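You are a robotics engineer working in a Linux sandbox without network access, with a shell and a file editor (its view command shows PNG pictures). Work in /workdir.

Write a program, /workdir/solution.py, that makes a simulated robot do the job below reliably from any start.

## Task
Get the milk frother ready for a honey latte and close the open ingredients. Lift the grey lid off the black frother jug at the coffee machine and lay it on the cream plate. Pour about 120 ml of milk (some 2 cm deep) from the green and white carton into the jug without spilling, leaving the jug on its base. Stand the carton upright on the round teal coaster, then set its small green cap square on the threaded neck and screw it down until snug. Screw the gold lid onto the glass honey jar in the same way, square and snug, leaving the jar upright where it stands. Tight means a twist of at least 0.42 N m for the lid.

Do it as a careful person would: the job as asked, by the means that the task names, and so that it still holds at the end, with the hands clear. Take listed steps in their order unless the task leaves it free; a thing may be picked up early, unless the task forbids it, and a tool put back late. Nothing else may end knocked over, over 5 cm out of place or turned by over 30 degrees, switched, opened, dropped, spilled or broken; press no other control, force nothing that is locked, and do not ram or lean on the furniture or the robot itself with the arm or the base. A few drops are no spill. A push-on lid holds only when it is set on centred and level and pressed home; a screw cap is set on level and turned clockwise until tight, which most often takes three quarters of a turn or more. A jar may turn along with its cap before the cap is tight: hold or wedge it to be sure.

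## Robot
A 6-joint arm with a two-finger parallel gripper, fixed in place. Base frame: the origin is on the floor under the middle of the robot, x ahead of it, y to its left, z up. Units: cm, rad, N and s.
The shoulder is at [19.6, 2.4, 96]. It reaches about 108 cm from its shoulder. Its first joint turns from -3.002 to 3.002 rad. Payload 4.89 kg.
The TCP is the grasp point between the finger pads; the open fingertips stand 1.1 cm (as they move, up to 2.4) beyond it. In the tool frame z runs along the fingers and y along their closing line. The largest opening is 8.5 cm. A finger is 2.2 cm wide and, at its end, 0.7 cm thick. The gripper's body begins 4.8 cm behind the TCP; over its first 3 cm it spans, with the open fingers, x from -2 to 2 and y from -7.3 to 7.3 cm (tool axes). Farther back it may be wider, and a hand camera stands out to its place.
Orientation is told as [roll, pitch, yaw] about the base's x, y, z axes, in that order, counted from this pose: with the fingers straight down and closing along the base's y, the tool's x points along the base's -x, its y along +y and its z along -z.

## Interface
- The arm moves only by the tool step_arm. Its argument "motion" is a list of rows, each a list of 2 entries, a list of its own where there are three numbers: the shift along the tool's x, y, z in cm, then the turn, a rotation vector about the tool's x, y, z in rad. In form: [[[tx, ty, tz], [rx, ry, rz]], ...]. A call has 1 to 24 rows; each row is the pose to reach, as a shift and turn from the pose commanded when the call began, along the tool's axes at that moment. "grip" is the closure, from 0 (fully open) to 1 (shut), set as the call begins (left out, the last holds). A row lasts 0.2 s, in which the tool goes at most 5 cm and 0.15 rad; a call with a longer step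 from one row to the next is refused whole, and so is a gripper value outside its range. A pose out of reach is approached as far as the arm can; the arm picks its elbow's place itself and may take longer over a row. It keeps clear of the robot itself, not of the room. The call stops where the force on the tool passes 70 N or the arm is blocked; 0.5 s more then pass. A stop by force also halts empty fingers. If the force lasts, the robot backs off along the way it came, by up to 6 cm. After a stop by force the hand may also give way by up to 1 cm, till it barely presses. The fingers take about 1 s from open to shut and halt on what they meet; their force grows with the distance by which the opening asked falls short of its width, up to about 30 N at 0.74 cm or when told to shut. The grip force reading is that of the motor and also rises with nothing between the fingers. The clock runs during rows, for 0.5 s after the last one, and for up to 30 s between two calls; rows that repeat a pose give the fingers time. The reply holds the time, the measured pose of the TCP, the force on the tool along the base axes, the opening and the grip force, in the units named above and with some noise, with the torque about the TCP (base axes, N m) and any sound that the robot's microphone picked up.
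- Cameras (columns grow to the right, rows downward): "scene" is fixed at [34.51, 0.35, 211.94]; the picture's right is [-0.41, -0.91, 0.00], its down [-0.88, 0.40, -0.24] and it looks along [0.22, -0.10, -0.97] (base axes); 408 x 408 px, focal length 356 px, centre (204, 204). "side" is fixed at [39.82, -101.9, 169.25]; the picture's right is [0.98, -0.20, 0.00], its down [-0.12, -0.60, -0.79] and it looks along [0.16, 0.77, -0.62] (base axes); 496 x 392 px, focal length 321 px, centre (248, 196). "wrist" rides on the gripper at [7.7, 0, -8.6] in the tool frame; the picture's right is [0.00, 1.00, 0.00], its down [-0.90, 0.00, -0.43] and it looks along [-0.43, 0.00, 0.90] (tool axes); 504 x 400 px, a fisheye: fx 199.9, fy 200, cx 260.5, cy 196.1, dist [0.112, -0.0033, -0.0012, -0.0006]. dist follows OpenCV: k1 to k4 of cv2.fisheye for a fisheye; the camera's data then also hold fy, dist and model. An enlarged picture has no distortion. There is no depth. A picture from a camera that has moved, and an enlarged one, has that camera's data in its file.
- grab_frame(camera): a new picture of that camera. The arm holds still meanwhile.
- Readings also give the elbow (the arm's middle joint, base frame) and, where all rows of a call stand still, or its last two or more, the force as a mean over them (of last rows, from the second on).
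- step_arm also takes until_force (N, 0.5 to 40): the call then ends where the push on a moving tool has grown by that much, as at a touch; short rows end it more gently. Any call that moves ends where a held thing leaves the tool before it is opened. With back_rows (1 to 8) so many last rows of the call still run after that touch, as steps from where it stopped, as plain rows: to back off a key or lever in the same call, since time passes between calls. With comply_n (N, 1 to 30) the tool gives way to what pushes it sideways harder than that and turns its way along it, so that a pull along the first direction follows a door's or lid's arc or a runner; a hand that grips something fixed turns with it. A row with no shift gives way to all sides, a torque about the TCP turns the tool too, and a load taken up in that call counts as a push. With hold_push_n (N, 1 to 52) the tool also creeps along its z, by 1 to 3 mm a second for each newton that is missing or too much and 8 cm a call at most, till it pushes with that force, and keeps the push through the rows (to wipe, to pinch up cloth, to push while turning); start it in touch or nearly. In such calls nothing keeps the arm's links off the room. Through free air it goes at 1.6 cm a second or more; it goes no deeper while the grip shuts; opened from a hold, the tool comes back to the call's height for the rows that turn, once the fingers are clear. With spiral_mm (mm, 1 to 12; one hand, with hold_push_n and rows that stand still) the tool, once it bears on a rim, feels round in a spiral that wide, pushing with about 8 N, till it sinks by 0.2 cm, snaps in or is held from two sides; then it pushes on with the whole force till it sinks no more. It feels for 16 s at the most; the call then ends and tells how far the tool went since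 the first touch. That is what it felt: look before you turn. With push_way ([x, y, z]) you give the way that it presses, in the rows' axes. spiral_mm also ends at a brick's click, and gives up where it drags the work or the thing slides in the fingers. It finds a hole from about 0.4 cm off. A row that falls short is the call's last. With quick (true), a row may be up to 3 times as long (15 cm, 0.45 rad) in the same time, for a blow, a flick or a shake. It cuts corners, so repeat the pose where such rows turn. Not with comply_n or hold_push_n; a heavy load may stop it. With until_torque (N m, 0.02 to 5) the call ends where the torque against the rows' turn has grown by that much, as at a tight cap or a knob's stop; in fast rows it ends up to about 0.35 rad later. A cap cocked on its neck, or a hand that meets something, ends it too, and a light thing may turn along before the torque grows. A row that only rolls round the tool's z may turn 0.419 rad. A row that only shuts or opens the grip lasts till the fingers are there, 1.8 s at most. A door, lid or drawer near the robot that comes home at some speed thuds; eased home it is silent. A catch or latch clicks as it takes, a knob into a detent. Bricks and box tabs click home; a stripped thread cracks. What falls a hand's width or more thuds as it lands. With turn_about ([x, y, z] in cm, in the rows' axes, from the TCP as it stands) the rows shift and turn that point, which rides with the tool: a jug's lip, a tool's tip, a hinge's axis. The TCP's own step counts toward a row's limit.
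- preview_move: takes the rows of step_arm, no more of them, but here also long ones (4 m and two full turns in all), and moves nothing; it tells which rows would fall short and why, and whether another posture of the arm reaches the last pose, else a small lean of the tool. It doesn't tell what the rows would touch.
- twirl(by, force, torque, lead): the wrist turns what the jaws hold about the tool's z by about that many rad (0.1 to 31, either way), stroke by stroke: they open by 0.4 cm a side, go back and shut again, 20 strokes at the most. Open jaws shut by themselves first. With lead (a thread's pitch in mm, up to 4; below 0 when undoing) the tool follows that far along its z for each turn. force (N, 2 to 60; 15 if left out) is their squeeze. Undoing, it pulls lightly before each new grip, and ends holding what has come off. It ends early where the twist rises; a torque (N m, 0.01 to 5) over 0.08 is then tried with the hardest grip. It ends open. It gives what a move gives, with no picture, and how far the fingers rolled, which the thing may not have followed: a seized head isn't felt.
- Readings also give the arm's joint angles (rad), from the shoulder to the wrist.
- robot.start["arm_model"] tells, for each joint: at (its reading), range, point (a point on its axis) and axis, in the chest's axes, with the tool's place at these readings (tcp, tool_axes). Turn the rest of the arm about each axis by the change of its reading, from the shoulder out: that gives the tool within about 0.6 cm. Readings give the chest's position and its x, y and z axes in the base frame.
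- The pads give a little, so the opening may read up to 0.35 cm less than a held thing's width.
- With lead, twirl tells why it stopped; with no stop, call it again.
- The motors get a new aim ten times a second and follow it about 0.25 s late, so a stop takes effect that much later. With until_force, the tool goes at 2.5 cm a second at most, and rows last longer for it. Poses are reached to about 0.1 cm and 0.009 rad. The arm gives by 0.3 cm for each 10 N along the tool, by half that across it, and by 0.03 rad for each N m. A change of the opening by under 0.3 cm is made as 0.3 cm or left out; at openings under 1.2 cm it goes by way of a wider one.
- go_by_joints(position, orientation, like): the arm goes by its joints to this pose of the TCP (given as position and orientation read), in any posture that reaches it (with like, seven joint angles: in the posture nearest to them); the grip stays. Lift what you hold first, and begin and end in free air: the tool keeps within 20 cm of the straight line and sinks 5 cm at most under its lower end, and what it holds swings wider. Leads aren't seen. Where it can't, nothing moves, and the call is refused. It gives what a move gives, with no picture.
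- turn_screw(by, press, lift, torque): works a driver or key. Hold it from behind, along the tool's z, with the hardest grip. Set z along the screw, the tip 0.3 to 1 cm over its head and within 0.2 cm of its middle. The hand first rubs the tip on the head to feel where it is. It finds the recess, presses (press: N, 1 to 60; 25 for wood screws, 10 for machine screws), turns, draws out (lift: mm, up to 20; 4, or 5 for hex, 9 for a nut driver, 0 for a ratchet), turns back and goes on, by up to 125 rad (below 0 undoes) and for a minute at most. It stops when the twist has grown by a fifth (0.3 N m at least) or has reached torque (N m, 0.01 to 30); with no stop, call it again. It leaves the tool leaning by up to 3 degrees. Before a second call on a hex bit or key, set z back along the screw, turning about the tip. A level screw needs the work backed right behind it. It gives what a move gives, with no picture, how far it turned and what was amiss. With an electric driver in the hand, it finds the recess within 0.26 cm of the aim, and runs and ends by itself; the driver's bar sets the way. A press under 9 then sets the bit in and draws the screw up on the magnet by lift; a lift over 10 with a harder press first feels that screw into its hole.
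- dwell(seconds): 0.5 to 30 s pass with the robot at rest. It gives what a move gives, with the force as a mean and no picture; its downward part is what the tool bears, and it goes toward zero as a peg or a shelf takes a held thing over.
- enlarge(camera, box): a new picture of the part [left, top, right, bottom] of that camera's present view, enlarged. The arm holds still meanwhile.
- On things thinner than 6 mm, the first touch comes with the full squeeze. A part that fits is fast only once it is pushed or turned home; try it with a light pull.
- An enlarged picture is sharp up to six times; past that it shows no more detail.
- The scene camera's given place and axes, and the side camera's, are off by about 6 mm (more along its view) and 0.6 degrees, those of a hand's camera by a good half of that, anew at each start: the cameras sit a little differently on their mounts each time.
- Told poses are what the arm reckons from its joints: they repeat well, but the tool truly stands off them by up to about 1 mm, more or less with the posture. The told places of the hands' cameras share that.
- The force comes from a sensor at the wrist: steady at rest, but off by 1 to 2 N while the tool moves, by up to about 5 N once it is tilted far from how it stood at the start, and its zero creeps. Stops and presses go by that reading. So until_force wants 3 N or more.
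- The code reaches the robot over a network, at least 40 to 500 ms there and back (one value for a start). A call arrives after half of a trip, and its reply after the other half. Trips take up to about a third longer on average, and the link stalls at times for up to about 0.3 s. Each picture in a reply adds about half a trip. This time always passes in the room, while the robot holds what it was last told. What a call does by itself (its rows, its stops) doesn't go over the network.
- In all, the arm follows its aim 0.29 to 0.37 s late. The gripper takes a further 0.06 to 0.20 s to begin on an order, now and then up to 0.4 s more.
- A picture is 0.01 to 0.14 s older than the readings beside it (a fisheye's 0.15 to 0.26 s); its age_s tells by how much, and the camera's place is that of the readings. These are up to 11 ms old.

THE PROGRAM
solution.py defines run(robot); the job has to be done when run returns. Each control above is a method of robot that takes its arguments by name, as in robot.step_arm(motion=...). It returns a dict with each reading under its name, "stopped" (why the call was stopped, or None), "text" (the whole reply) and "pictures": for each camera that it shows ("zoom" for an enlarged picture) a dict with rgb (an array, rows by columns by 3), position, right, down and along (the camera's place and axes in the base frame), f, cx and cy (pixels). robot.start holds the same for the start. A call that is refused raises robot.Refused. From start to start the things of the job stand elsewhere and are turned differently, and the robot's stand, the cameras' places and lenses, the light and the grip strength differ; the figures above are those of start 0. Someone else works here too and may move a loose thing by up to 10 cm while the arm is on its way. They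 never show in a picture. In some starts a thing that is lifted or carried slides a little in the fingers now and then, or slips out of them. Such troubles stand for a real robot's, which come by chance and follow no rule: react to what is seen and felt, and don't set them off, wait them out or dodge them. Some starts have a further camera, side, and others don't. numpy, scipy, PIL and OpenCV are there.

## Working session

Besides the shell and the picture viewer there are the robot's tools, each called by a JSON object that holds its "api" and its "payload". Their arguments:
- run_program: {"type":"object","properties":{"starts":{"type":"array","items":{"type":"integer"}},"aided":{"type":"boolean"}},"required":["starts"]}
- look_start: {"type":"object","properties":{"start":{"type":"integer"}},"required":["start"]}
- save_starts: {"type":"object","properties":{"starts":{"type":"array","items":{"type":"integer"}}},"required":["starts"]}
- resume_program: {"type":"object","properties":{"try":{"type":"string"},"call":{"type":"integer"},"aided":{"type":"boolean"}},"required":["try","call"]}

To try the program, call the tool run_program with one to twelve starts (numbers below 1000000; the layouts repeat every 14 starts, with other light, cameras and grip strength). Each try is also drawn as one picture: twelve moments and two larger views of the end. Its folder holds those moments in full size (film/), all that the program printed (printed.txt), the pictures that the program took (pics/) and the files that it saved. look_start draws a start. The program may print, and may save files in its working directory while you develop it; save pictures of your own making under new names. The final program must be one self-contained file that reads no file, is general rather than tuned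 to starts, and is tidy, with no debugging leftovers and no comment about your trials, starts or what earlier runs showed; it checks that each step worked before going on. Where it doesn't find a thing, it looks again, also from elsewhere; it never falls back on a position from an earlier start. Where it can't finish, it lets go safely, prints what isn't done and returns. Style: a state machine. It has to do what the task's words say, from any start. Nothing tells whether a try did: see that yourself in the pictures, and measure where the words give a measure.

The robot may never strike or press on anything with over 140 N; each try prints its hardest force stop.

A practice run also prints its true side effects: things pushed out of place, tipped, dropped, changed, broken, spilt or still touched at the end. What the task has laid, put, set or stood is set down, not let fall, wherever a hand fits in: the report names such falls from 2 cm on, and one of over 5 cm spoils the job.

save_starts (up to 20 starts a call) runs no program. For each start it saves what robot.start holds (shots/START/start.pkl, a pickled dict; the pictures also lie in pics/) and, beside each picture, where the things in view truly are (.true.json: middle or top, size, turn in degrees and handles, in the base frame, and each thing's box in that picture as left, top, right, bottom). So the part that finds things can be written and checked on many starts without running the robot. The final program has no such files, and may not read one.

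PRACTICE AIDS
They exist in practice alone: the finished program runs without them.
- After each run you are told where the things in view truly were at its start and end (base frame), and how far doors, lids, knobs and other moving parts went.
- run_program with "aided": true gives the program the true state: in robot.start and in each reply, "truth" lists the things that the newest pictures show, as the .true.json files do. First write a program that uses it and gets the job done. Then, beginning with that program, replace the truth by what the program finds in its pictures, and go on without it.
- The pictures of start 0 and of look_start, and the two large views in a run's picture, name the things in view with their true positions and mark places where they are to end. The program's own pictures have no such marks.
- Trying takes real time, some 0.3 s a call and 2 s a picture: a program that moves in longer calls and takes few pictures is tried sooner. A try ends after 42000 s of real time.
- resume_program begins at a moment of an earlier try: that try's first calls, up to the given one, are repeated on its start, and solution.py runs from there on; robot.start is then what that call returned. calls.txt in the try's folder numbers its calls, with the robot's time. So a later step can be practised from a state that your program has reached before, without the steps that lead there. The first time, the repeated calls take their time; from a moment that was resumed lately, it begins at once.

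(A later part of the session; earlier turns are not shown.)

```bash
cd /workdir && for f in debug nopour dump slide pics resume recs t13 t15 t16 t17 tplan; do echo "### $f"; cat dev/$f.py; done; ls runs; nproc; free -g
```

```text
### debug


# ======== dev only
import pickle, traceback, inspect, time
class Spy:
    def __init__(s, robot):
        s._r=robot; s.start=robot.start; s.Refused=robot.Refused; s.truth={}; s.rec=[]; s.state='-'; s.n=0; s.job=None; s._t(robot.start)
    def _t(s,d):
        for t in d.get('truth',[]):
            n=t['name']
            if n=='lid': n='gold' if max(t['size'])>4 else 'cap'
            s.truth[n]=t
    def __getattr__(s,name):
        f=getattr(s._r,name)
        def call(**k):
            import copy; snap=copy.deepcopy({a:b for a,b in s.job.__dict__.items() if a not in('arm','eyes') and not callable(b)}); snap['mount']=s.job.eyes.mount.copy()
            d=f(**k); s.n+=1; s._t(d)
            e=dict(n=s.n,snap=snap,state=s.state,call=name,by=[x.function for x in inspect.stack()[1:5]],args=k,reply={a:b for a,b in d.items() if a not in('truth','pictures')},truth={n:s.truth[n] for n in TN.values() if n in s.truth})
            if name in('grab_frame','enlarge'):
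                p=dict(list(d['pictures'].values())[0]); p['rgb']=cv2.imencode('.png',p['rgb'])[1]; e['pic']=p; a=s.job.arm; e['tcp']=a.position; e['axes']=a.axes; e['mount']=s.job.eyes.mount.copy(); e['places']={a:b.copy() for a,b in s.job.places.items()}
            s.rec.append(e); return d
        return call
TN={'carton':'milk carton','jar':'preserve jar','gold lid':'gold','cap':'cap','plate':'side plate','coaster':'coaster','jug lid':'frother lid','jug':'frother jug'}
LOG=[]
def log(*a): LOG.append(' '.join(str(x) for x in a))
def spy_on(job,spy):
    import functools
    def wrapst(n):
        f=getattr(job,n)
        @functools.wraps(f)
        def g():
            spy.state=n; t=time.process_time()
            try: return f()
            except Exception as e:
                log('  !!',n,repr(e),'@',[(x.name,x.lineno) for x in traceback.extract_tb(e.__traceback__)][1:4]); print('!!',n,str(e)[:90]); raise
            finally:
                err=' '.join('%s %.2f'%(k,gap(p,spy.truth[TN[k]]['centre'])) for k,p in job.places.items() if TN[k] in spy.truth and k!=job.held and gap(p,spy.truth[TN[k]]['centre'])>0.3)
                log(n,'call',spy.n,'t %.0f'%job.arm.reply['clock'],'cpu %.1f'%(time.process_time()-t),err)
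        setattr(job,n,g)
    for n in STATES: 
        if hasattr(job,n): wrapst(n)
STATES='find_things calibrate_camera take_jug_lid lay_jug_lid take_carton pour stand_carton check_milk take_cap screw_cap take_gold_lid screw_gold_lid tighten_gold_lid withdraw'.split()
def run(robot):
    spy=Spy(robot); job=Job(spy); spy.job=job; spy_on(job,spy)
    try: job.run()
    except Exception as e: log(traceback.format_exc())
    save(job,spy)
def save(job,spy):
    print('milk %.0f carton %.0f t %.0f'%(job.milk,getattr(job,'in_carton',0),job.arm.reply['clock']))
    open('log.txt','w').write('\n'.join(LOG)+'\n'); pickle.dump(dict(rec=spy.rec,pour=getattr(job,'log',None),in_carton=getattr(job,'in_carton',0),milk=job.milk),open('rec.pkl','wb'))
### nopour
def _pour(self):
    self.travel(stance_at(self.pouring_pose(0)[0], 0.0, CARTON_PITCH)); self.eyes.view()
    self.arm.follow(self.tip(0,0.9,0.1)+self.tip(0.9,0,0.1)); self.check_hold(); self.milk=DOSE
    return self.stand_carton
Job.pour=_pour
Job.check_milk=lambda self: self.take_cap
### dump
import pickle,sys,numpy as np,glob
# dump.py dirglob (state | from to) [truthkey]
key=sys.argv[-1] if len(sys.argv)>3 and not sys.argv[-1].isdigit() else None
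for D in sorted(glob.glob('/workdir/runs/'+sys.argv[1])):
    print(D.split('/')[-1])
    for e in pickle.load(open(D+'/rec.pkl','rb'))['rec']:
        if (sys.argv[2].isdigit() and int(sys.argv[2])<=e['n']<=int(sys.argv[3])) or e['state'] in sys.argv[2].split(','):
            r=e['reply']
            if 'pic' in e: print(e['n'],e['call'],e['by'][1]); continue
            a={k:(round(v,2) if isinstance(v,float) else v) for k,v in e['args'].items() if k!='motion'}
            t=e['truth'].get(key) if key else None
            print(e['n'],e['by'][1],len(e['args'].get('motion',[])),*['%s=%s'%(k[:9],v) for k,v in a.items()],'t%.1f'%r['clock'],np.round(r['position'],2).tolist(),'q6 %.2f'%r['joint angles'][6],'F',np.round(r.get('mean force',r['wrist_force']),1).tolist(),'Tz %.2f'%r['torque'][2],'w %.2f g %.0f'%(r['width'],r['grip_force']),(r['stopped'] or '')[:60],r.get('sound',''),(t['centre'],t['yaw'],t['tilt']) if t else '')
### slide
import pickle,sys,numpy as np,glob
from scipy.spatial.transform import Rotation as R
TN={'carton':'milk carton','gold lid':'gold','cap':'cap','jug lid':'frother lid'}
for D in sorted(glob.glob('/workdir/runs/'+sys.argv[1])):
    print(D.split('/')[-1]); last=None; line=''
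    for e in pickle.load(open(D+'/rec.pkl','rb'))['rec']:
        h=e['snap']['held']; r=e['reply']
        if not h or 'position' not in r or TN[h] not in e['truth']: continue
        A=R.from_euler('xyz',r['orientation']).as_matrix()@np.diag([-1,1,-1.]); t=e['truth'][TN[h]]
        v=A.T@(np.array(t['centre'])-r['position'])
        if h!=last: 
            if line: print(line)
            line='  '+h+':'; prev=None
        last=h
        if prev is None or np.linalg.norm(v-prev)>0.14: line+=' [%d %s %s w%.2f t%d]'%(e['n'],e['by'][2][:8],' '.join('%.2f'%x for x in v),r['width'],t['tilt']); prev=v
    print(line)
### pics
import pickle,sys,cv2,numpy as np
cols,S=int(sys.argv[1]),int(sys.argv[2]); ims=[]
for a in sys.argv[3:]:
    d,ns=a.split(':'); rec=pickle.load(open('/workdir/runs/'+d+'/rec.pkl','rb'))['rec']
    for e in rec:
        if 'pic' in e and (str(e['n']) in ns.split(',') or e['by'][1] in ns.split(',')):
            im=cv2.imdecode(e['pic']['rgb'],1)[:,:,::-1]; k=S/max(im.shape[:2]); im=cv2.resize(im,None,fx=k,fy=k,interpolation=cv2.INTER_AREA)
            c=np.zeros((S,S,3),np.uint8); c[:im.shape[0],:im.shape[1]]=im[:S,:S]; cv2.putText(c,'%s %d %s'%(d.split('start')[-1],e['n'],e['by'][1]),(2,12),0,.4,(0,0,255)); ims.append(c)
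while len(ims)%cols: ims.append(np.zeros_like(ims[0]))
cv2.imwrite('/workdir/dev/m.png',np.vstack([np.hstack(ims[i:i+cols]) for i in range(0,len(ims),cols)]))
### resume
import pickle,sys,os,base64,numpy as np
D,n,snip=sys.argv[1],int(sys.argv[2]),sys.argv[3]
d=pickle.load(open('/workdir/runs/%s/rec.pkl'%D,'rb')); rec=d['rec']
pics=[e for e in rec if 'pic' in e and e['n']<=n]; snap=dict(places=pics[-1]['places'],mount=pics[-1]['mount'])
mv=[e for e in rec if 'pic' not in e and e['n']<=n][-1]
if 'snap' in rec[n]: snap=rec[n]['snap']
w=[e for e in pics if e['call']=='grab_frame'][-1]; lens=dict(w['pic']); lens['rgb']=np.zeros((400,504,3),np.uint8)
import zlib
blob=base64.b64encode(zlib.compress(pickle.dumps((snap,lens,w['tcp'],w['axes'],mv['reply'])))).decode()
os.system('sh /workdir/dev/build.sh debug >/dev/null')
open('/workdir/solution.py','a').write('''
import base64,zlib
def run(robot):
    snap,lens,tcp,axes,reply=pickle.loads(zlib.decompress(base64.b64decode("%s")))
    spy=Spy(robot); spy.n=%d; spy.start=dict(reply,pictures={'wrist':lens}); job=Job(spy); spy.job=job; spy_on(job,spy)
    job.eyes.lens_pose=tcp,axes; job.eyes.mount=snap.pop('mount'); job.__dict__.update(snap)
    try: experiment(job,job.arm,spy)
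    except Exception as e: log(traceback.format_exc()); print(traceback.format_exc()[-400:])
    save(job,spy)
'''%(blob,n)+open(snip).read())
### recs
import sys; sys.path.insert(0,'/workdir')
from solution import *
import pickle,glob
np.set_printoptions(suppress=True,linewidth=160,precision=2)
def load(D):
    rec=pickle.load(open(D+'/rec.pkl','rb'))['rec']
    for e in rec:
        if 'pic' in e: e['pic']['rgb']=cv2.imdecode(e['pic']['rgb'],1)
    return rec
def view(e): return View(e['pic'],e['axes']@e['mount'])
def runs(p): return sorted(glob.glob('/workdir/runs/'+p))
### t13
from recs import *
def fit_height(view, guess, edges, reach):
    heights=np.arange(-reach,reach,0.02); offsets=np.arange(-8,9)*max(e.radius for e in edges)/100
    sc=[]
    for h in heights:
        s=np.vstack([edge_strength(view,guess+h*UP,e,offsets)[1] for e in edges])[:,6:11].mean(axis=1)
        sc.append(np.mean(s/(abs(s)+0.02)))
    sc=ndimage.gaussian_filter1d(sc,2); return heights[np.argmax(sc)],max(sc)
for D in runs('015*'):
    rec=load(D); p0=[e for e in rec if 'pic' in e][0]; v0=View(p0['pic']); R0=v0.axes.T@p0['axes']; t0=v0.axes.T@(p0['tcp']-v0.position)
    for name,key,half in (('cap','cap',0.45),('gold lid','gold',0.75)):
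        o=[]
        for e in rec:
            if 'pic' in e and e['snap']['held']==name and e['by'][1] in('take_top','screw_top'):
                v=View(e['pic']); A=v.axes@R0; P=v.position+v.axes@t0; v=view(e)
                g=P+A@e['snap']['in_hand']
                f=fit_outline(v,g,KINDS[name].edges,0.8); s=A.T@(f.centre-g)
                tr=A.T@(np.array(e['truth'][key]['centre'])+half*UP-g)
                o.append((s[:2],fit_height(v,g,KINDS[name].edges,1.0),tr,P-e['tcp']))
        if len(o)==2:
            a,b=o; print(D[-2:],name,a[0],b[0],np.array(a[1]),np.array(b[1]),'dz %.2f'%(a[1][0]-b[1][0]),'true',(b[2]-a[2])[2].round(2),a[3],b[3])
print(e['reply'].keys() if 'pic' in e else [x for x in rec if 'pic' in x][-1]['reply'])
### t15
from recs import *
import time
from scipy import optimize
def print_slip(before, after, foot, grasp):
    ahead, side = heading(grasp.azimuth), heading(grasp.azimuth + math.pi / 2)
    across, height = np.meshgrid(np.arange(-2.9, 3.0, 0.12), np.arange(0.3, 11.0, 0.12))
    face = foot - CARTON_HALF * ahead + across[..., None] * side + height[..., None] * UP

    def marks(view, points):
        rgb, shown = view.sample(points)
        light = lightness(rgb)
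        return (cv2.GaussianBlur(light, (0, 0), 1.0) - cv2.GaussianBlur(light, (0, 0), 4.0)) * shown

    def moved(points, drop, lean):
        return grasp.position - drop * UP + (points - grasp.position) @ turn(lean * side).T

    pattern = marks(before, face)
    def likeness(slip):
        seen = marks(after, moved(face, *slip))
        return (pattern * seen).sum() / (np.linalg.norm(pattern) * np.linalg.norm(seen) + 1e-6)
    rough = max(((drop, lean) for drop in np.arange(-2, 4, 0.2) for lean in np.arange(-0.2, 0.21, 0.04)), key=likeness)
    best = max((np.add(rough,(drop, lean)) for drop in np.arange(-.3, .31, 0.1) for lean in np.arange(-0.04, 0.041, 0.01)), key=likeness)
    return best, likeness(best)
for D in runs('015*'):
    rec=load(D); ref=None
    for e in rec:
        if e['call']=='grab_frame' and e['snap']['held']=='carton':
            v=view(e); t=e['truth']['milk carton']; loc=e['axes'].T@(np.array(t['centre'])-e['tcp'])
            if ref is None:
                ref=v; A=e['axes']; l0=loc; az=math.atan2(-A[0,1],A[1,1]); g=Stance(e['tcp'],az,CARTON_PITCH); foot=e['snap']['places']['carton']-CARTON_HEIGHT*UP; continue
            v.position,v.axes=ref.position,ref.axes; t0=time.time()
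            s,l=print_slip(ref,v,foot,g); d=A@(loc-l0)
            print(D[-2:],e['n'],'drop %.2f lean %.1f like %.2f'%(s[0],math.degrees(s[1]),l),'true drop %.2f fwd %.2f tilt %d'%(-d[2],d@heading(az),t['tilt']),'%.1fs'%(time.time()-t0))
### t16
from recs import *
def face_support(view, foot, azimuth):
    ahead, side = heading(azimuth), heading(azimuth + math.pi / 2)
    beyond = np.arange(-1.2, 1.21, 0.08)
    face = foot - CARTON_HALF * ahead + np.arange(1.0, 20.0, 0.25)[:, None, None] * UP
    crests = []
    for way in (-1, 1):
        rgb, _ = view.sample(face + way * (CARTON_HALF + beyond[:, None]) * side)
        change = np.linalg.norm(ndimage.gaussian_filter1d(np.log(rgb + 0.05), 1.0, axis=1, order=1), axis=2)
        profile = np.percentile(change, 25, axis=0)
        crests.append(profile[abs(beyond) < 0.4].max() / (np.median(profile) + 0.01))
    return min(crests)
rng=np.random.default_rng(0)
for D in runs('01[35]*'):
    rec=load(D)
    e=[e for e in rec if e['call']=='grab_frame' and e['by'][1]=='take_carton'][0]
    v=view(e); A=e['axes']; az=math.atan2(-A[0,1],A[1,1]); foot=e['places']['carton']-CARTON_HEIGHT*UP
    off=[face_support(v,foot+r*heading(a),az) for r in (2,4,7,10) for a in np.arange(0,6.2,0.5)]
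    print(D[-7:],'%.2f'%face_support(v,foot,az),'side .3/.7',np.array([face_support(v,foot+s*heading(az+1.57),az) for s in(-.7,-.3,.3,.7)]),'moved',np.sort(off)[::-1][:5])
### t17
from recs import *
for D in runs('015*'):
    rec=load(D)
    for e in rec:
        if 'pic' in e and e['by'][1] in('screw_cap','tighten_gold_lid'):
            n,k,h=('cap','cap',.45) if e['by'][1]=='screw_cap' else ('gold lid','gold',.75)
            v=view(e); t=np.array(e['truth'][k]['centre'])+h*UP; f=fit_outline(v,e['places'][n],KINDS[n].edges,1.2)
            print(D[-2:],n,'sup %.2f g %.3f'%(f.support,f.growth),f.centre-t,t[2])
### tplan
import sys,time,pickle; sys.path.insert(0,'/workdir')
import solution
from solution import *
solution.JOINT_LOW[:]=[-1.8,-1.6,0.2,-1.1,0.3,-2.98]; solution.JOINT_HIGH[4]=2.5
L=pickle.load(open('dev/layouts.pkl','rb'))
for k,l in sorted(L.items()):
    job=Job.__new__(Job); job.held=None; job.load=(); job.arm=type('A',(),{'opening':8.5})()
    job.places={n:at(l[m],KINDS[n].level) for n,m in {'carton':'carton','jar':'jar','gold lid':'gold','cap':'cap','plate':'plate','coaster':'coaster','jug':'jug'}.items()}
    neck=job.places['carton']; foot=neck-CARTON_HEIGHT*UP; out=[]
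    for face in math.radians(l['yaw'])+np.arange(4)*math.pi/2:
        g=stance_at(foot+12*UP-.6*heading(face),face,CARTON_PITCH)
        rs=[]
        for back in (9,6.5):
            ps=[g.shifted(-back*g.pose[1][:,2]).pose,g.pose,g.shifted(6*UP).pose]
            rs.append(job.obstacles('carton').room(ps))
        s=[solve_arm(*p) for p in ps]
        if all(s): out.append('%4.0f: %s q3 %.2f q5 %.2f|'%(math.degrees(wrap(face)),np.round(rs,1),max(a[0][2] for a in s),s[1][0][4]))
    print(k,l['carton'],*out)
002_start0
003_start0
004_start0
005_start0
006_start0
007_start0
008_start0
009_start0
010_start2
011_start1
011_start3
012_start14
012_start16
012_start18
012_start19
012_start20
012_start21
012_start22
012_start23
012_start24
012_start25
012_start26
012_start27
013_start0
013_start11
013_start3
013_start4
014_start3
015_start28
015_start29
015_start30
015_start31
015_start32
015_start33
015_start34
015_start35
015_start36
015_start37
016_start33
017_start32
018_start0
2
               total        used        free      shared  buff/cache   available
Mem:               3           0           3           0           0           3
Swap:              0           0           0
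```

```bash
cd /workdir && ls start0/pics runs/015_start28 shots | head -40; python dev/dump.py '015_start2[89]' screw_cap cap | cut -c1-230 | head -60
```

```text
runs/015_start28:
calls.txt
film.png
log.txt
printed.txt
rec.pkl
solution.py

shots:
0
1
10
11
12
13
14
15
16
17
18
19
2
3
4
5
6
7
8
9

start0/pics:
000_scene.json
000_scene.png
000_side.json
000_side.png
000_wrist.json
000_wrist.png
015_start28
77 follow 22 t158.1 [36.96, -57.18, 121.74] q6 0.83 F [-0.2, -0.2, 0.2] Tz 0.01 w 2.68 g 37   ([37.0, -57.2, 119.7], -66.0, 1)
78 follow 7 t160.6 [38.32, -59.62, 121.63] q6 1.45 F [0.1, 0.1, 0.2] Tz -0.01 w 2.68 g 37   ([38.3, -59.6, 119.6], -100.0, 0)
79 grab_frame spot
80 enlarge measure
81 follow 22 t167.2 [48.86, -55.07, 121.67] q6 -0.88 F [-0.2, -0.3, -0.3] Tz 0.00 w 2.68 g 37   ([48.8, -55.1, 119.6], 43.0, 0)
82 follow 7 t169.6 [51.58, -53.91, 121.7] q6 -1.48 F [-0.3, -0.3, -0.3] Tz 0.00 w 2.68 g 37   ([51.6, -53.9, 119.7], 79.0, 0)
83 enlarge measure
84 enlarge screw_top
85 follow 14 t174.4 [45.08, -56.76, 120.2] q6 -2.85 F [0.0, 0.1, 0.2] Tz 0.00 w 2.68 g 36   ([45.1, -56.8, 118.2], 152.0, 1)
86 follow 5 t176.4 [45.01, -56.77, 118.7] q6 -2.85 F [0.0, 0.0, 0.3] Tz 0.01 w 2.68 g 37   ([45.0, -56.8, 116.6], 152.0, 1)
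87 feel 14 until_for=4.0 t179.1 [45.02, -56.78, 117.74] q6 -2.85 F [-0.7, -0.6, 0.6] Tz 0.00 w 2.68 g 37 stopped in row 9: the force on the tool changed by as much a  ([45.0, -56.8, 115.7], 152.0, 0)
88 twist 4 hold_push=10 t180.8 [44.99, -56.76, 117.72] q6 -2.85 F [-0.6, -1.1, 8.4] Tz 0.02 w 2.68 g 37   ([45.0, -56.8, 115.7], 152.0, 1)
89 twist 3 hold_push=12.0 t182.5 [44.97, -56.74, 117.72] q6 -2.85 F [-0.2, -1.0, 11.6] Tz 0.02 w 2.68 g 37   ([44.9, -56.8, 115.7], 152.0, 1)
90 twist 24 hold_push=12.0 until_tor=0.13 t188.3 [45.05, -56.7, 117.59] q6 -0.46 F [0.6, -1.9, 11.2] Tz 0.01 w 2.73 g 36   ([45.0, -56.7, 115.6], 14.0, 1)
91 twist 24 hold_push=12.0 until_tor=0.14 t193.7 [45.01, -56.81, 117.44] q6 1.61 F [-0.6, -1.1, 0.4] Tz -0.11 w 2.73 g 37 stopped in row 22: the torque grew by the amount asked; the   ([45.0, -56.9, 115.4], -104.0, 0)
92 twist 2 grip=0.51 t195.3 [45.03, -56.8, 117.44] q6 1.60 F [-0.3, -0.3, 0.2] Tz -0.01 w 4.20 g 0   ([45.0, -56.8, 115.4], -104.0, 0)
93 follow 6 t197.5 [45.06, -56.81, 120.63] q6 1.60 F [-0.2, 0.1, -0.3] Tz -0.01 w 4.20 g 0   ([45.0, -56.8, 115.4], -104.0, 0)
94 enlarge screw_cap
015_start29
72 follow 22 t149.0 [37.5, -44.27, 122.65] q6 1.00 F [-0.3, 0.4, 0.9] Tz 0.00 w 2.69 g 21   ([37.4, -44.3, 120.4], -77.0, 0)
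73 follow 5 t151.1 [37.3, -47.67, 121.72] q6 1.39 F [0.3, 1.6, 0.2] Tz 0.00 w 2.69 g 21   ([37.2, -47.7, 119.5], -100.0, 0)
74 grab_frame spot
75 enlarge measure
76 follow 22 t157.6 [47.16, -41.97, 121.66] q6 -0.91 F [0.8, -0.1, -0.3] Tz 0.00 w 2.69 g 21   ([47.1, -42.0, 119.4], 43.0, 0)
77 follow 7 t159.9 [49.68, -40.48, 121.69] q6 -1.50 F [-0.6, 0.5, -0.6] Tz 0.00 w 2.69 g 21   ([49.6, -40.5, 119.5], 80.0, 0)
78 enlarge measure
79 enlarge screw_top
80 follow 13 t164.6 [43.49, -44.14, 120.24] q6 -2.85 F [0.2, 0.6, -0.2] Tz -0.01 w 2.69 g 21   ([43.4, -44.1, 118.0], 150.0, 0)
81 follow 5 t166.6 [43.5, -44.1, 118.7] q6 -2.85 F [0.5, 0.4, 0.6] Tz 0.00 w 2.69 g 21   ([43.4, -44.1, 116.4], 150.0, 0)
82 feel 14 until_for=4.0 t168.8 [43.54, -44.1, 117.98] q6 -2.85 F [0.3, 1.8, 0.5] Tz 0.02 w 2.69 g 22 stopped in row 7: the force on the tool changed by as much a  ([43.5, -44.0, 115.7], 150.0, 0)
83 twist 4 hold_push=10 t170.6 [43.54, -44.1, 117.97] q6 -2.85 F [0.7, 1.5, 8.8] Tz 0.00 w 2.69 g 22   ([43.5, -44.0, 115.7], 150.0, 0)
84 follow 4 t172.4 [43.34, -44.11, 118.29] q6 -2.85 F [-0.3, -0.2, 0.1] Tz -0.02 w 2.69 g 21   ([43.2, -44.1, 116.0], 150.0, 0)
85 feel 14 until_for=4.0 t174.3 [43.35, -44.13, 117.99] q6 -2.85 F [-0.1, -0.2, 1.0] Tz -0.02 w 2.69 g 21 stopped in row 5: the force on the tool changed by as much a  ([43.3, -44.1, 115.7], 150.0, 0)
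86 twist 4 hold_push=10 t176.1 [43.34, -44.12, 117.98] q6 -2.85 F [-0.1, 0.0, 8.4] Tz -0.01 w 2.69 g 21   ([43.3, -44.1, 115.7], 150.0, 0)
87 follow 4 t177.9 [43.5, -44.09, 118.24] q6 -2.85 F [-0.4, 0.8, 0.5] Tz -0.01 w 2.69 g 21   ([43.4, -44.0, 115.9], 150.0, 0)
88 feel 14 until_for=4.0 t179.8 [43.48, -44.09, 118.0] q6 -2.85 F [0.9, 0.3, 0.8] Tz -0.01 w 2.69 g 21 stopped in row 5: the force on the tool changed by as much a  ([43.4, -44.0, 115.7], 150.0, 0)
89 twist 4 hold_push=10 t181.6 [43.45, -44.07, 117.99] q6 -2.85 F [0.9, 0.5, 8.9] Tz -0.01 w 2.69 g 20   ([43.4, -44.0, 115.7], 150.0, 0)
90 follow 4 t183.4 [43.42, -44.06, 118.27] q6 -2.85 F [0.1, -0.3, -1.0] Tz -0.01 w 2.69 g 21   ([43.3, -44.0, 116.0], 150.0, 0)
91 feel 14 until_for=4.0 t185.2 [43.38, -44.1, 117.98] q6 -2.85 F [0.3, 0.5, 0.7] Tz 0.00 w 2.69 g 21 stopped in row 5: the force on the tool changed by as much a  ([43.3, -44.1, 115.7], 150.0, 0)
92 twist 4 hold_push=10 t187.0 [43.39, -44.1, 117.97] q6 -2.85 F [0.4, 0.8, 8.4] Tz -0.01 w 2.69 g 21   ([43.3, -44.1, 115.7], 150.0, 0)
93 follow 4 t188.8 [43.52, -44.16, 118.27] q6 -2.85 F [-0.2, 0.5, -0.4] Tz -0.01 w 2.69 g 20   ([43.4, -44.1, 116.0], 150.0, 0)
94 feel 14 until_for=4.0 t190.8 [43.51, -44.19, 117.97] q6 -2.85 F [-0.2, 0.3, 1.0] Tz 0.00 w 2.69 g 20 stopped in row 6: the force on the tool changed by as much a  ([43.4, -44.1, 115.7], 150.0, 0)
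95 twist 4 hold_push=10 t192.5 [43.52, -44.2, 117.96] q6 -2.85 F [-0.1, 0.4, 7.8] Tz 0.00 w 2.69 g 21   ([43.4, -44.1, 115.7], 150.0, 0)
96 follow 4 t194.3 [43.47, -44.01, 118.27] q6 -2.86 F [0.3, -0.8, -0.9] Tz 0.00 w 2.69 g 20   ([43.4, -44.0, 116.0], 150.0, 0)
97 feel 14 until_for=4.0 t196.0 [43.45, -44.01, 118.01] q6 -2.86 F [0.3, -0.5, -0.5] Tz -0.02 w 2.69 g 21 stopped in row 5: the force on the tool changed by as much a  ([43.4, -44.0, 115.7], 150.0, 1)
98 twist 4 hold_push=10 t197.8 [43.46, -43.97, 118.0] q6 -2.86 F [-0.1, -0.5, 9.4] Tz -0.01 w 2.69 g 20   ([43.4, -43.9, 115.7], 150.0, 0)
99 follow 4 t199.6 [43.42, -44.02, 118.17] q6 -2.85 F [1.0, 0.5, -0.3] Tz -0.01 w 2.69 g 21   ([43.3, -44.0, 115.9], 150.0, 0)
100 feel 14 until_for=4.0 t201.5 [43.42, -43.98, 117.97] q6 -2.85 F [0.5, -0.2, 0.4] Tz -0.01 w 2.69 g 21 stopped in row 5: the force on the tool changed by as much a  ([43.3, -43.9, 115.7], 150.0, 0)
101 twist 4 hold_push=10 t203.2 [43.43, -43.98, 117.96] q6 -2.85 F [0.5, 0.4, 9.1] Tz 0.01 w 2.69 g 21   ([43.4, -43.9, 115.7], 150.0, 0)
```

View /workdir/start0/pics/000_side.png

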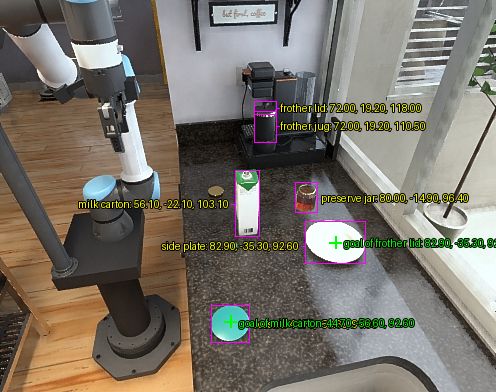

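```bash
cd /workdir && python dev/dump.py '015_start3[0-3]' screw_gold_lid gold | grep -v -e follow -e enlarge -e grab | sed 's/stopped in row/stop/; s/the force on the tool changed.*a  /force /; s/the torque grew by the amount asked; the/torque/' | cut -c1-190 | head -70; python dev/dump.py '016*' 1 400 gold | cut -c1-190 | tail -22; cat dev/x2.py
```

```text
015_start30
110 feel 14 until_for=4.0 t209.6 [81.75, -3.58, 102.32] q6 -2.85 F [0.4, -0.1, 0.6] Tz 0.00 w 6.05 g 40 stop 14: the force on the tool changed by as much   ([81.8, -3.5, 101.2], -30.0, 1)
111 twist 4 hold_push=10 t211.3 [81.77, -3.59, 102.31] q6 -2.85 F [0.7, -0.4, 8.0] Tz 0.00 w 6.05 g 40   ([81.8, -3.5, 101.2], -30.0, 1)
112 twist 3 hold_push=18.0 t212.7 [81.82, -3.65, 102.26] q6 -2.85 F [1.8, -0.5, 15.4] Tz -0.01 w 6.05 g 40   ([81.8, -3.5, 101.2], -30.0, 0)
113 twist 24 hold_push=18.0 until_tor=0.16 t221.9 [81.77, -3.63, 102.12] q6 -0.46 F [-2.0, -1.7, 17.5] Tz 0.07 w 6.05 g 40   ([81.9, -3.5, 101.0], -167.0, 0)
114 twist 24 hold_push=18.0 until_tor=0.09 t226.9 [81.84, -3.66, 102.0] q6 1.51 F [0.3, -0.2, 1.2] Tz -0.03 w 6.05 g 40 stop 22: torque   ([81.9, -3.6, 100.9], 80.0, 0)
115 twist 2 grip=0.11 t228.5 [81.84, -3.66, 102.01] q6 1.51 F [-0.0, -0.1, 0.3] Tz 0.02 w 7.52 g 0   ([81.9, -3.6, 100.9], 80.0, 0)
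015_start31
111 feel 14 until_for=4.0 t224.2 [65.17, -8.67, 102.77] q6 -2.85 F [-1.0, -1.0, 1.0] Tz 0.03 w 6.03 g 25 stop 10: the force on the tool changed by as much   ([65.2, -8.7, 101.2], -59.0, 0)
112 twist 4 hold_push=10 t225.9 [65.15, -8.66, 102.76] q6 -2.85 F [-1.9, -0.4, 9.0] Tz 0.02 w 6.03 g 25   ([65.2, -8.7, 101.2], -59.0, 0)
113 twist 3 hold_push=18.0 t227.4 [65.14, -8.66, 102.76] q6 -2.85 F [-2.5, -0.2, 16.5] Tz 0.06 w 6.03 g 25   ([65.2, -8.7, 101.2], -59.0, 0)
114 twist 24 hold_push=18.0 until_tor=0.1 t233.1 [65.18, -8.66, 102.56] q6 -0.46 F [-3.1, -0.4, 16.5] Tz 0.07 w 6.03 g 25   ([65.2, -8.7, 101.0], 163.0, 0)
115 twist 24 hold_push=18.0 until_tor=0.09 t238.0 [65.13, -8.68, 102.38] q6 1.44 F [-2.2, 0.1, 1.9] Tz -0.02 w 6.03 g 25 stop 21: torque   ([65.2, -8.6, 100.9], 54.0, 0)
116 twist 2 grip=0.11 t239.7 [65.21, -8.75, 102.39] q6 1.44 F [-0.7, -0.4, 0.6] Tz 0.00 w 7.57 g 0   ([65.2, -8.6, 100.9], 54.0, 0)
015_start32
113 feel 14 until_for=4.0 t198.7 [84.69, -15.11, 102.73] q6 -2.85 F [0.8, 0.0, 1.6] Tz 0.00 w 6.07 g 42 stop 12: the force on the tool changed by as much   ([84.7, -15.2, 101.2], -55.0, 0)
114 twist 4 hold_push=10 t200.2 [84.7, -15.1, 102.73] q6 -2.85 F [1.0, -0.1, 8.8] Tz 0.01 w 6.07 g 42   ([84.7, -15.2, 101.2], -55.0, 0)
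115 twist 3 hold_push=18.0 t201.4 [84.69, -15.1, 102.73] q6 -2.85 F [1.0, 0.4, 15.4] Tz -0.02 w 6.07 g 43   ([84.7, -15.2, 101.2], -55.0, 0)
116 twist 24 hold_push=18.0 until_tor=0.16 t208.9 [84.68, -15.17, 102.6] q6 -0.46 F [1.4, -0.5, 17.6] Tz 0.06 w 6.07 g 42   ([84.7, -15.2, 101.1], 167.0, 0)
117 twist 24 hold_push=18.0 until_tor=0.1 t213.8 [84.68, -15.12, 102.49] q6 1.49 F [0.7, 1.5, 2.8] Tz -0.03 w 6.07 g 42 stop 22: torque   ([84.7, -15.2, 100.9], 55.0, 0)
118 twist 2 grip=0.11 t215.1 [84.74, -15.2, 102.38] q6 1.49 F [0.8, 0.2, 0.6] Tz 0.01 w 7.56 g 0   ([84.7, -15.2, 100.9], 55.0, 0)
015_start33
111 feel 14 until_for=4.0 t199.0 [65.62, 1.89, 102.7] q6 -2.85 F [-0.9, 0.2, 0.8] Tz 0.02 w 6.09 g 21 stop 11: the force on the tool changed by as much   ([65.6, 2.0, 101.2], -48.0, 0)
112 twist 4 hold_push=10 t200.5 [65.6, 1.89, 102.68] q6 -2.85 F [-1.8, 0.4, 8.5] Tz 0.02 w 6.09 g 21   ([65.6, 2.0, 101.2], -48.0, 0)
113 twist 3 hold_push=18.0 t201.8 [65.59, 1.89, 102.68] q6 -2.85 F [-2.5, 0.6, 16.1] Tz 0.05 w 6.09 g 21   ([65.6, 2.0, 101.2], -48.0, 0)
114 twist 24 hold_push=18.0 until_tor=0.11 t207.3 [65.59, 1.97, 102.5] q6 -0.45 F [-2.5, 4.5, 17.4] Tz 0.05 w 6.04 g 21   ([65.7, 2.0, 101.0], 174.0, 0)
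115 twist 24 hold_push=18.0 until_tor=0.11 t212.3 [65.79, 1.89, 102.26] q6 1.60 F [-0.6, -0.8, 0.8] Tz -0.03 w 6.04 g 21 stop 22: torque   ([65.8, 1.9, 100.9], 56.0, 0)
116 twist 2 grip=0.11 t213.8 [65.84, 1.95, 102.28] q6 1.60 F [0.1, -0.6, 0.8] Tz 0.01 w 7.60 g 0   ([65.8, 1.9, 100.9], 56.0, 0)
016_start33
118 follow 11 t218.6 [65.82, 1.95, 105.45] q6 0.59 F [-0.4, -0.3, -0.3] Tz 0.00 w 7.60 g 0   ([65.8, 1.9, 100.9], 56.0, 0)
119 twist 2 grip=0.0 t220.2 [65.81, 1.95, 105.45] q6 0.59 F [-0.3, -0.2, -0.2] Tz -0.01 w 8.48 g 0   ([65.8, 1.9, 100.9], 56.0, 0)
120 grab_frame experiment
121 follow 7 t222.4 [65.84, 1.98, 100.5] q6 0.59 F [-0.5, -0.2, 0.6] Tz 0.01 w 8.48 g 0   ([65.8, 1.9, 100.9], 56.0, 0)
122 feel 23 until_for=6 t226.9 [65.83, 1.88, 96.95] q6 0.59 F [-0.4, -0.7, 0.5] Tz 0.01 w 8.52 g 0 stopped in row 19: the force on the tool changed by as much   ([65.8, 1.9, 100.9], 56.0, 0)
123 grab_frame experiment
124 twist 10 hold_push=45 t229.7 [65.92, 1.8, 96.72] q6 0.59 F [-7.1, -2.3, 36.1] Tz -0.03 w 8.69 g 2   ([65.8, 1.9, 100.9], 56.0, 0)
125 grab_frame experiment
126 twist 5 hold_push=45 t231.5 [65.94, 1.82, 96.72] q6 0.68 F [-8.4, -2.3, 43.0] Tz 0.36 w 8.69 g 2   ([65.8, 1.9, 100.9], 51.0, 0)
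127 twist 5 hold_push=45 t233.2 [65.97, 1.84, 96.71] q6 0.77 F [-4.5, -1.4, 44.5] Tz 0.45 w 8.69 g 1   ([65.9, 1.9, 100.9], 46.0, 0)
128 twist 5 hold_push=45 t234.9 [66.02, 1.85, 96.73] q6 0.87 F [-3.4, -3.1, 44.8] Tz 0.46 w 8.69 g 2   ([65.9, 1.9, 100.9], 41.0, 0)
129 twist 5 hold_push=45 t236.6 [66.06, 1.85, 96.73] q6 0.98 F [-1.1, -0.4, 44.9] Tz 0.49 w 8.69 g 2   ([66.0, 1.9, 100.9], 35.0, 0)
130 twist 5 hold_push=45 t238.3 [66.07, 1.84, 96.73] q6 1.07 F [-2.3, -2.8, 44.6] Tz 0.52 w 8.69 g 2   ([66.0, 1.9, 100.9], 30.0, 0)
131 experiment 8 t240.6 [66.02, 1.9, 103.6] q6 1.09 F [-0.3, -0.6, 0.0] Tz 0.00 w 8.48 g 0   ([66.0, 1.9, 100.9], 29.0, 0)
132 grab_frame experiment
def experiment(job,arm,robot):
    def show(tag):
        r=arm.reply; t=robot.truth
        print(tag,'z%.2f'%arm.position[2],'q%.2f'%arm.joints[5],np.round(r['wrist_force'],0).tolist(),'T%.2f'%r['torque'][2],'w%.2f'%r['width'],(r['stopped'] or '')[18:40],r.get('sound',''),t.get('cap',{}).get('yaw'),t.get('milk carton',{}).get('yaw'))
    job.eyes.view()
    arm.go(arm.stance._replace(azimuth=arm.stance.azimuth+1.0)); arm.go(arm.stance.shifted(-3.2*UP),stride=1.0); arm.grip(0); show('grip')
    arm.twist(8,0.0,hold_push_n=28); show('push')
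    for k in range(12):
        arm.twist(3,0.03,hold_push_n=28); show('tw')
    arm.grip(4.5); arm.move(arm.stance.line(arm.stance.shifted(5*UP),1.5)); show('up')
```

```bash
cd /workdir && python dev/dump.py '013_start0' pour | cut -c1-190; python dev/dump.py '013_start3' pour | cut -c1-190;  python dev/dump.py '015_start29' take_jug_lid,lay_jug_lid,take_carton | cut -c1-170; cat runs/015_start30/log.txt
```

```text
013_start0
51 follow 12 t107.3 [71.38, 7.35, 117.74] q6 -0.06 F [-1.1, -1.3, -9.4] Tz 0.10 w 6.41 g 26   
52 grab_frame pour
53 follow 13 t111.6 [71.37, 7.96, 118.17] q6 -1.03 F [-2.0, -1.1, -9.3] Tz 0.22 w 6.43 g 26   
54 follow 4 t113.5 [71.34, 7.22, 120.44] q6 -1.44 F [-1.8, -1.1, -9.0] Tz 0.23 w 6.43 g 26   
55 pour 0 seconds=0.5 t114.9 [71.35, 7.21, 120.46] q6 -1.44 F [-2.1, -1.3, -8.4] Tz 0.26 w 6.43 g 26   
56 pour 0 seconds=0.5 t116.3 [71.35, 7.21, 120.46] q6 -1.44 F [-2.1, -1.2, -8.0] Tz 0.23 w 6.43 g 26   
57 pour 0 seconds=0.5 t117.8 [71.35, 7.21, 120.47] q6 -1.44 F [-2.1, -1.2, -7.7] Tz 0.24 w 6.43 g 26   
58 follow 16 t122.1 [71.38, 7.34, 117.62] q6 -0.07 F [-0.8, -0.9, -8.1] Tz 0.11 w 6.41 g 26   
013_start3
55 follow 13 t91.3 [71.43, 12.41, 117.6] q6 -0.01 F [2.3, -1.7, -8.1] Tz 0.31 w 5.88 g 36   
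56 grab_frame pour
57 follow 14 t95.1 [71.48, 12.59, 118.54] q6 -1.08 F [2.7, -1.8, -7.4] Tz 0.15 w 5.88 g 37   
58 follow 3 t96.4 [71.44, 12.2, 120.49] q6 -1.46 F [3.1, -1.3, -6.9] Tz 0.09 w 5.88 g 37   
59 pour 0 seconds=0.5 t97.5 [71.44, 12.19, 120.48] q6 -1.45 F [3.2, -1.5, -6.5] Tz 0.12 w 5.88 g 37   
60 pour 0 seconds=0.5 t98.6 [71.44, 12.19, 120.49] q6 -1.45 F [3.2, -1.5, -6.1] Tz 0.09 w 5.88 g 37   
61 pour 0 seconds=0.5 t99.7 [71.44, 12.19, 120.49] q6 -1.45 F [3.2, -1.5, -5.8] Tz 0.11 w 5.88 g 37   
62 follow 17 t103.8 [71.39, 12.37, 117.68] q6 -0.02 F [2.3, -1.8, -7.0] Tz 0.32 w 5.88 g 36   
015_start29
18 twist 2 grip=0.35 t37.0 [51.52, -15.36, 121.35] q6 2.10 F [0.1, 0.0, 0.9] Tz -0.01 w 5.52 g 0   
19 follow 22 t42.4 [64.32, 7.61, 124.59] q6 0.09 F [0.3, -0.5, 0.1] Tz 0.01 w 5.52 g 0   
20 follow 10 t45.4 [69.43, 16.67, 126.0] q6 -0.74 F [-0.5, 0.1, 0.8] Tz -0.01 w 5.52 g 0   
21 grab_frame spot
22 enlarge measure
23 follow 8 t49.1 [72.01, 19.24, 125.03] q6 -0.45 F [0.2, 0.8, 1.4] Tz -0.03 w 5.52 g 0   
24 follow 6 t51.3 [72.04, 19.28, 120.05] q6 -0.44 F [0.6, 0.2, 0.9] Tz 0.03 w 5.52 g 0   
25 twist 2 grip=1.0 t53.5 [72.04, 19.28, 120.06] q6 -0.44 F [0.5, 0.2, 0.8] Tz 0.01 w 2.56 g 21   
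26 follow 7 t55.8 [72.05, 19.27, 125.1] q6 -0.44 F [1.3, -0.2, 0.3] Tz 0.05 w 2.56 g 21   
27 follow 18 t60.4 [88.23, -35.34, 115.48] q6 -0.15 F [-0.2, -0.3, 1.3] Tz 0.03 w 2.56 g 20   
28 grab_frame spot
29 enlarge measure
30 follow 7 t63.9 [88.1, -35.03, 102.9] q6 -0.15 F [0.2, -0.1, 1.4] Tz 0.02 w 2.56 g 21   
31 enlarge measure
32 follow 6 t66.6 [88.18, -34.99, 97.94] q6 -0.15 F [0.5, 1.1, 1.7] Tz -0.08 w 2.56 g 20   
33 feel 14 until_for=4.0 t69.7 [88.17, -34.99, 95.87] q6 -0.15 F [1.1, 0.0, 2.3] Tz -0.02 w 2.56 g 21 stopped in row 11: the force on the tool changed by as much   
34 twist 2 grip=0.35 t71.6 [88.17, -34.99, 95.87] q6 -0.15 F [0.7, 0.1, 1.9] Tz -0.01 w 5.48 g 0   
35 follow 7 t74.0 [87.98, -35.11, 102.88] q6 -0.15 F [0.4, 0.5, 1.7] Tz -0.05 w 5.48 g 0   
36 grab_frame lay_jug_lid
37 twist 2 grip=0.0 t76.5 [87.98, -35.11, 102.87] q6 -0.15 F [0.7, 0.8, 1.5] Tz -0.08 w 8.48 g 0   
38 follow 15 t80.5 [51.47, -15.49, 123.85] q6 -0.21 F [0.4, 0.5, -0.1] Tz 0.00 w 8.48 g 0   
39 grab_frame spot
40 enlarge measure
41 enlarge take_carton
42 follow 20 t87.2 [43.49, -18.84, 107.67] q6 -2.09 F [1.7, 0.7, 2.5] Tz 0.03 w 8.48 g 0   
43 grab_frame take_carton
44 follow 8 t90.3 [50.88, -15.68, 103.52] q6 -1.56 F [2.0, 0.6, 2.4] Tz 0.05 w 8.48 g 0   
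45 take_carton 0 seconds=0.5 t91.6 [50.87, -15.69, 103.52] q6 -1.56 F [2.1, 0.5, 2.3] Tz 0.09 w 8.48 g 0   
46 twist 2 grip=0.26 t94.0 [50.87, -15.72, 103.55] q6 -1.56 F [2.0, 0.1, 2.5] Tz 0.08 w 6.68 g 12   
47 grab_frame take_carton
48 follow 7 t96.9 [50.89, -15.73, 109.51] q6 -1.56 F [1.8, 0.8, -4.9] Tz 0.03 w 6.68 g 12   
49 take_carton 0 seconds=0.5 t98.2 [50.89, -15.74, 109.51] q6 -1.56 F [1.8, 1.0, -4.7] Tz -0.02 w 6.68 g 12   
find_things call 8 t 12 cpu 1.2 jar 0.32
calibrate_camera call 17 t 29 cpu 0.5 jar 0.32
take_jug_lid call 26 t 49 cpu 0.2 jar 0.32
lay_jug_lid call 36 t 66 cpu 0.2 jar 0.32 jug lid 1.82
take_carton call 49 t 87 cpu 0.3 jar 0.32 jug lid 1.82
pour call 52 t 95 cpu 0.1 jar 0.32 jug lid 1.82
stand_carton call 62 t 113 cpu 0.2 jar 0.32 jug lid 1.82
check_milk call 62 t 113 cpu 0.0 jar 0.32 jug lid 1.82
take_cap call 72 t 128 cpu 0.3 jar 0.32 jug lid 1.82
screw_cap call 90 t 170 cpu 0.4 jar 0.32 jug lid 1.82
take_gold_lid call 100 t 187 cpu 0.3 jar 0.32 jug lid 1.82
screw_gold_lid call 116 t 230 cpu 0.5 jug lid 1.82
tighten_gold_lid call 125 t 249 cpu 0.1 jug lid 1.82
withdraw call 126 t 253 cpu 0.0 jug lid 1.82
```

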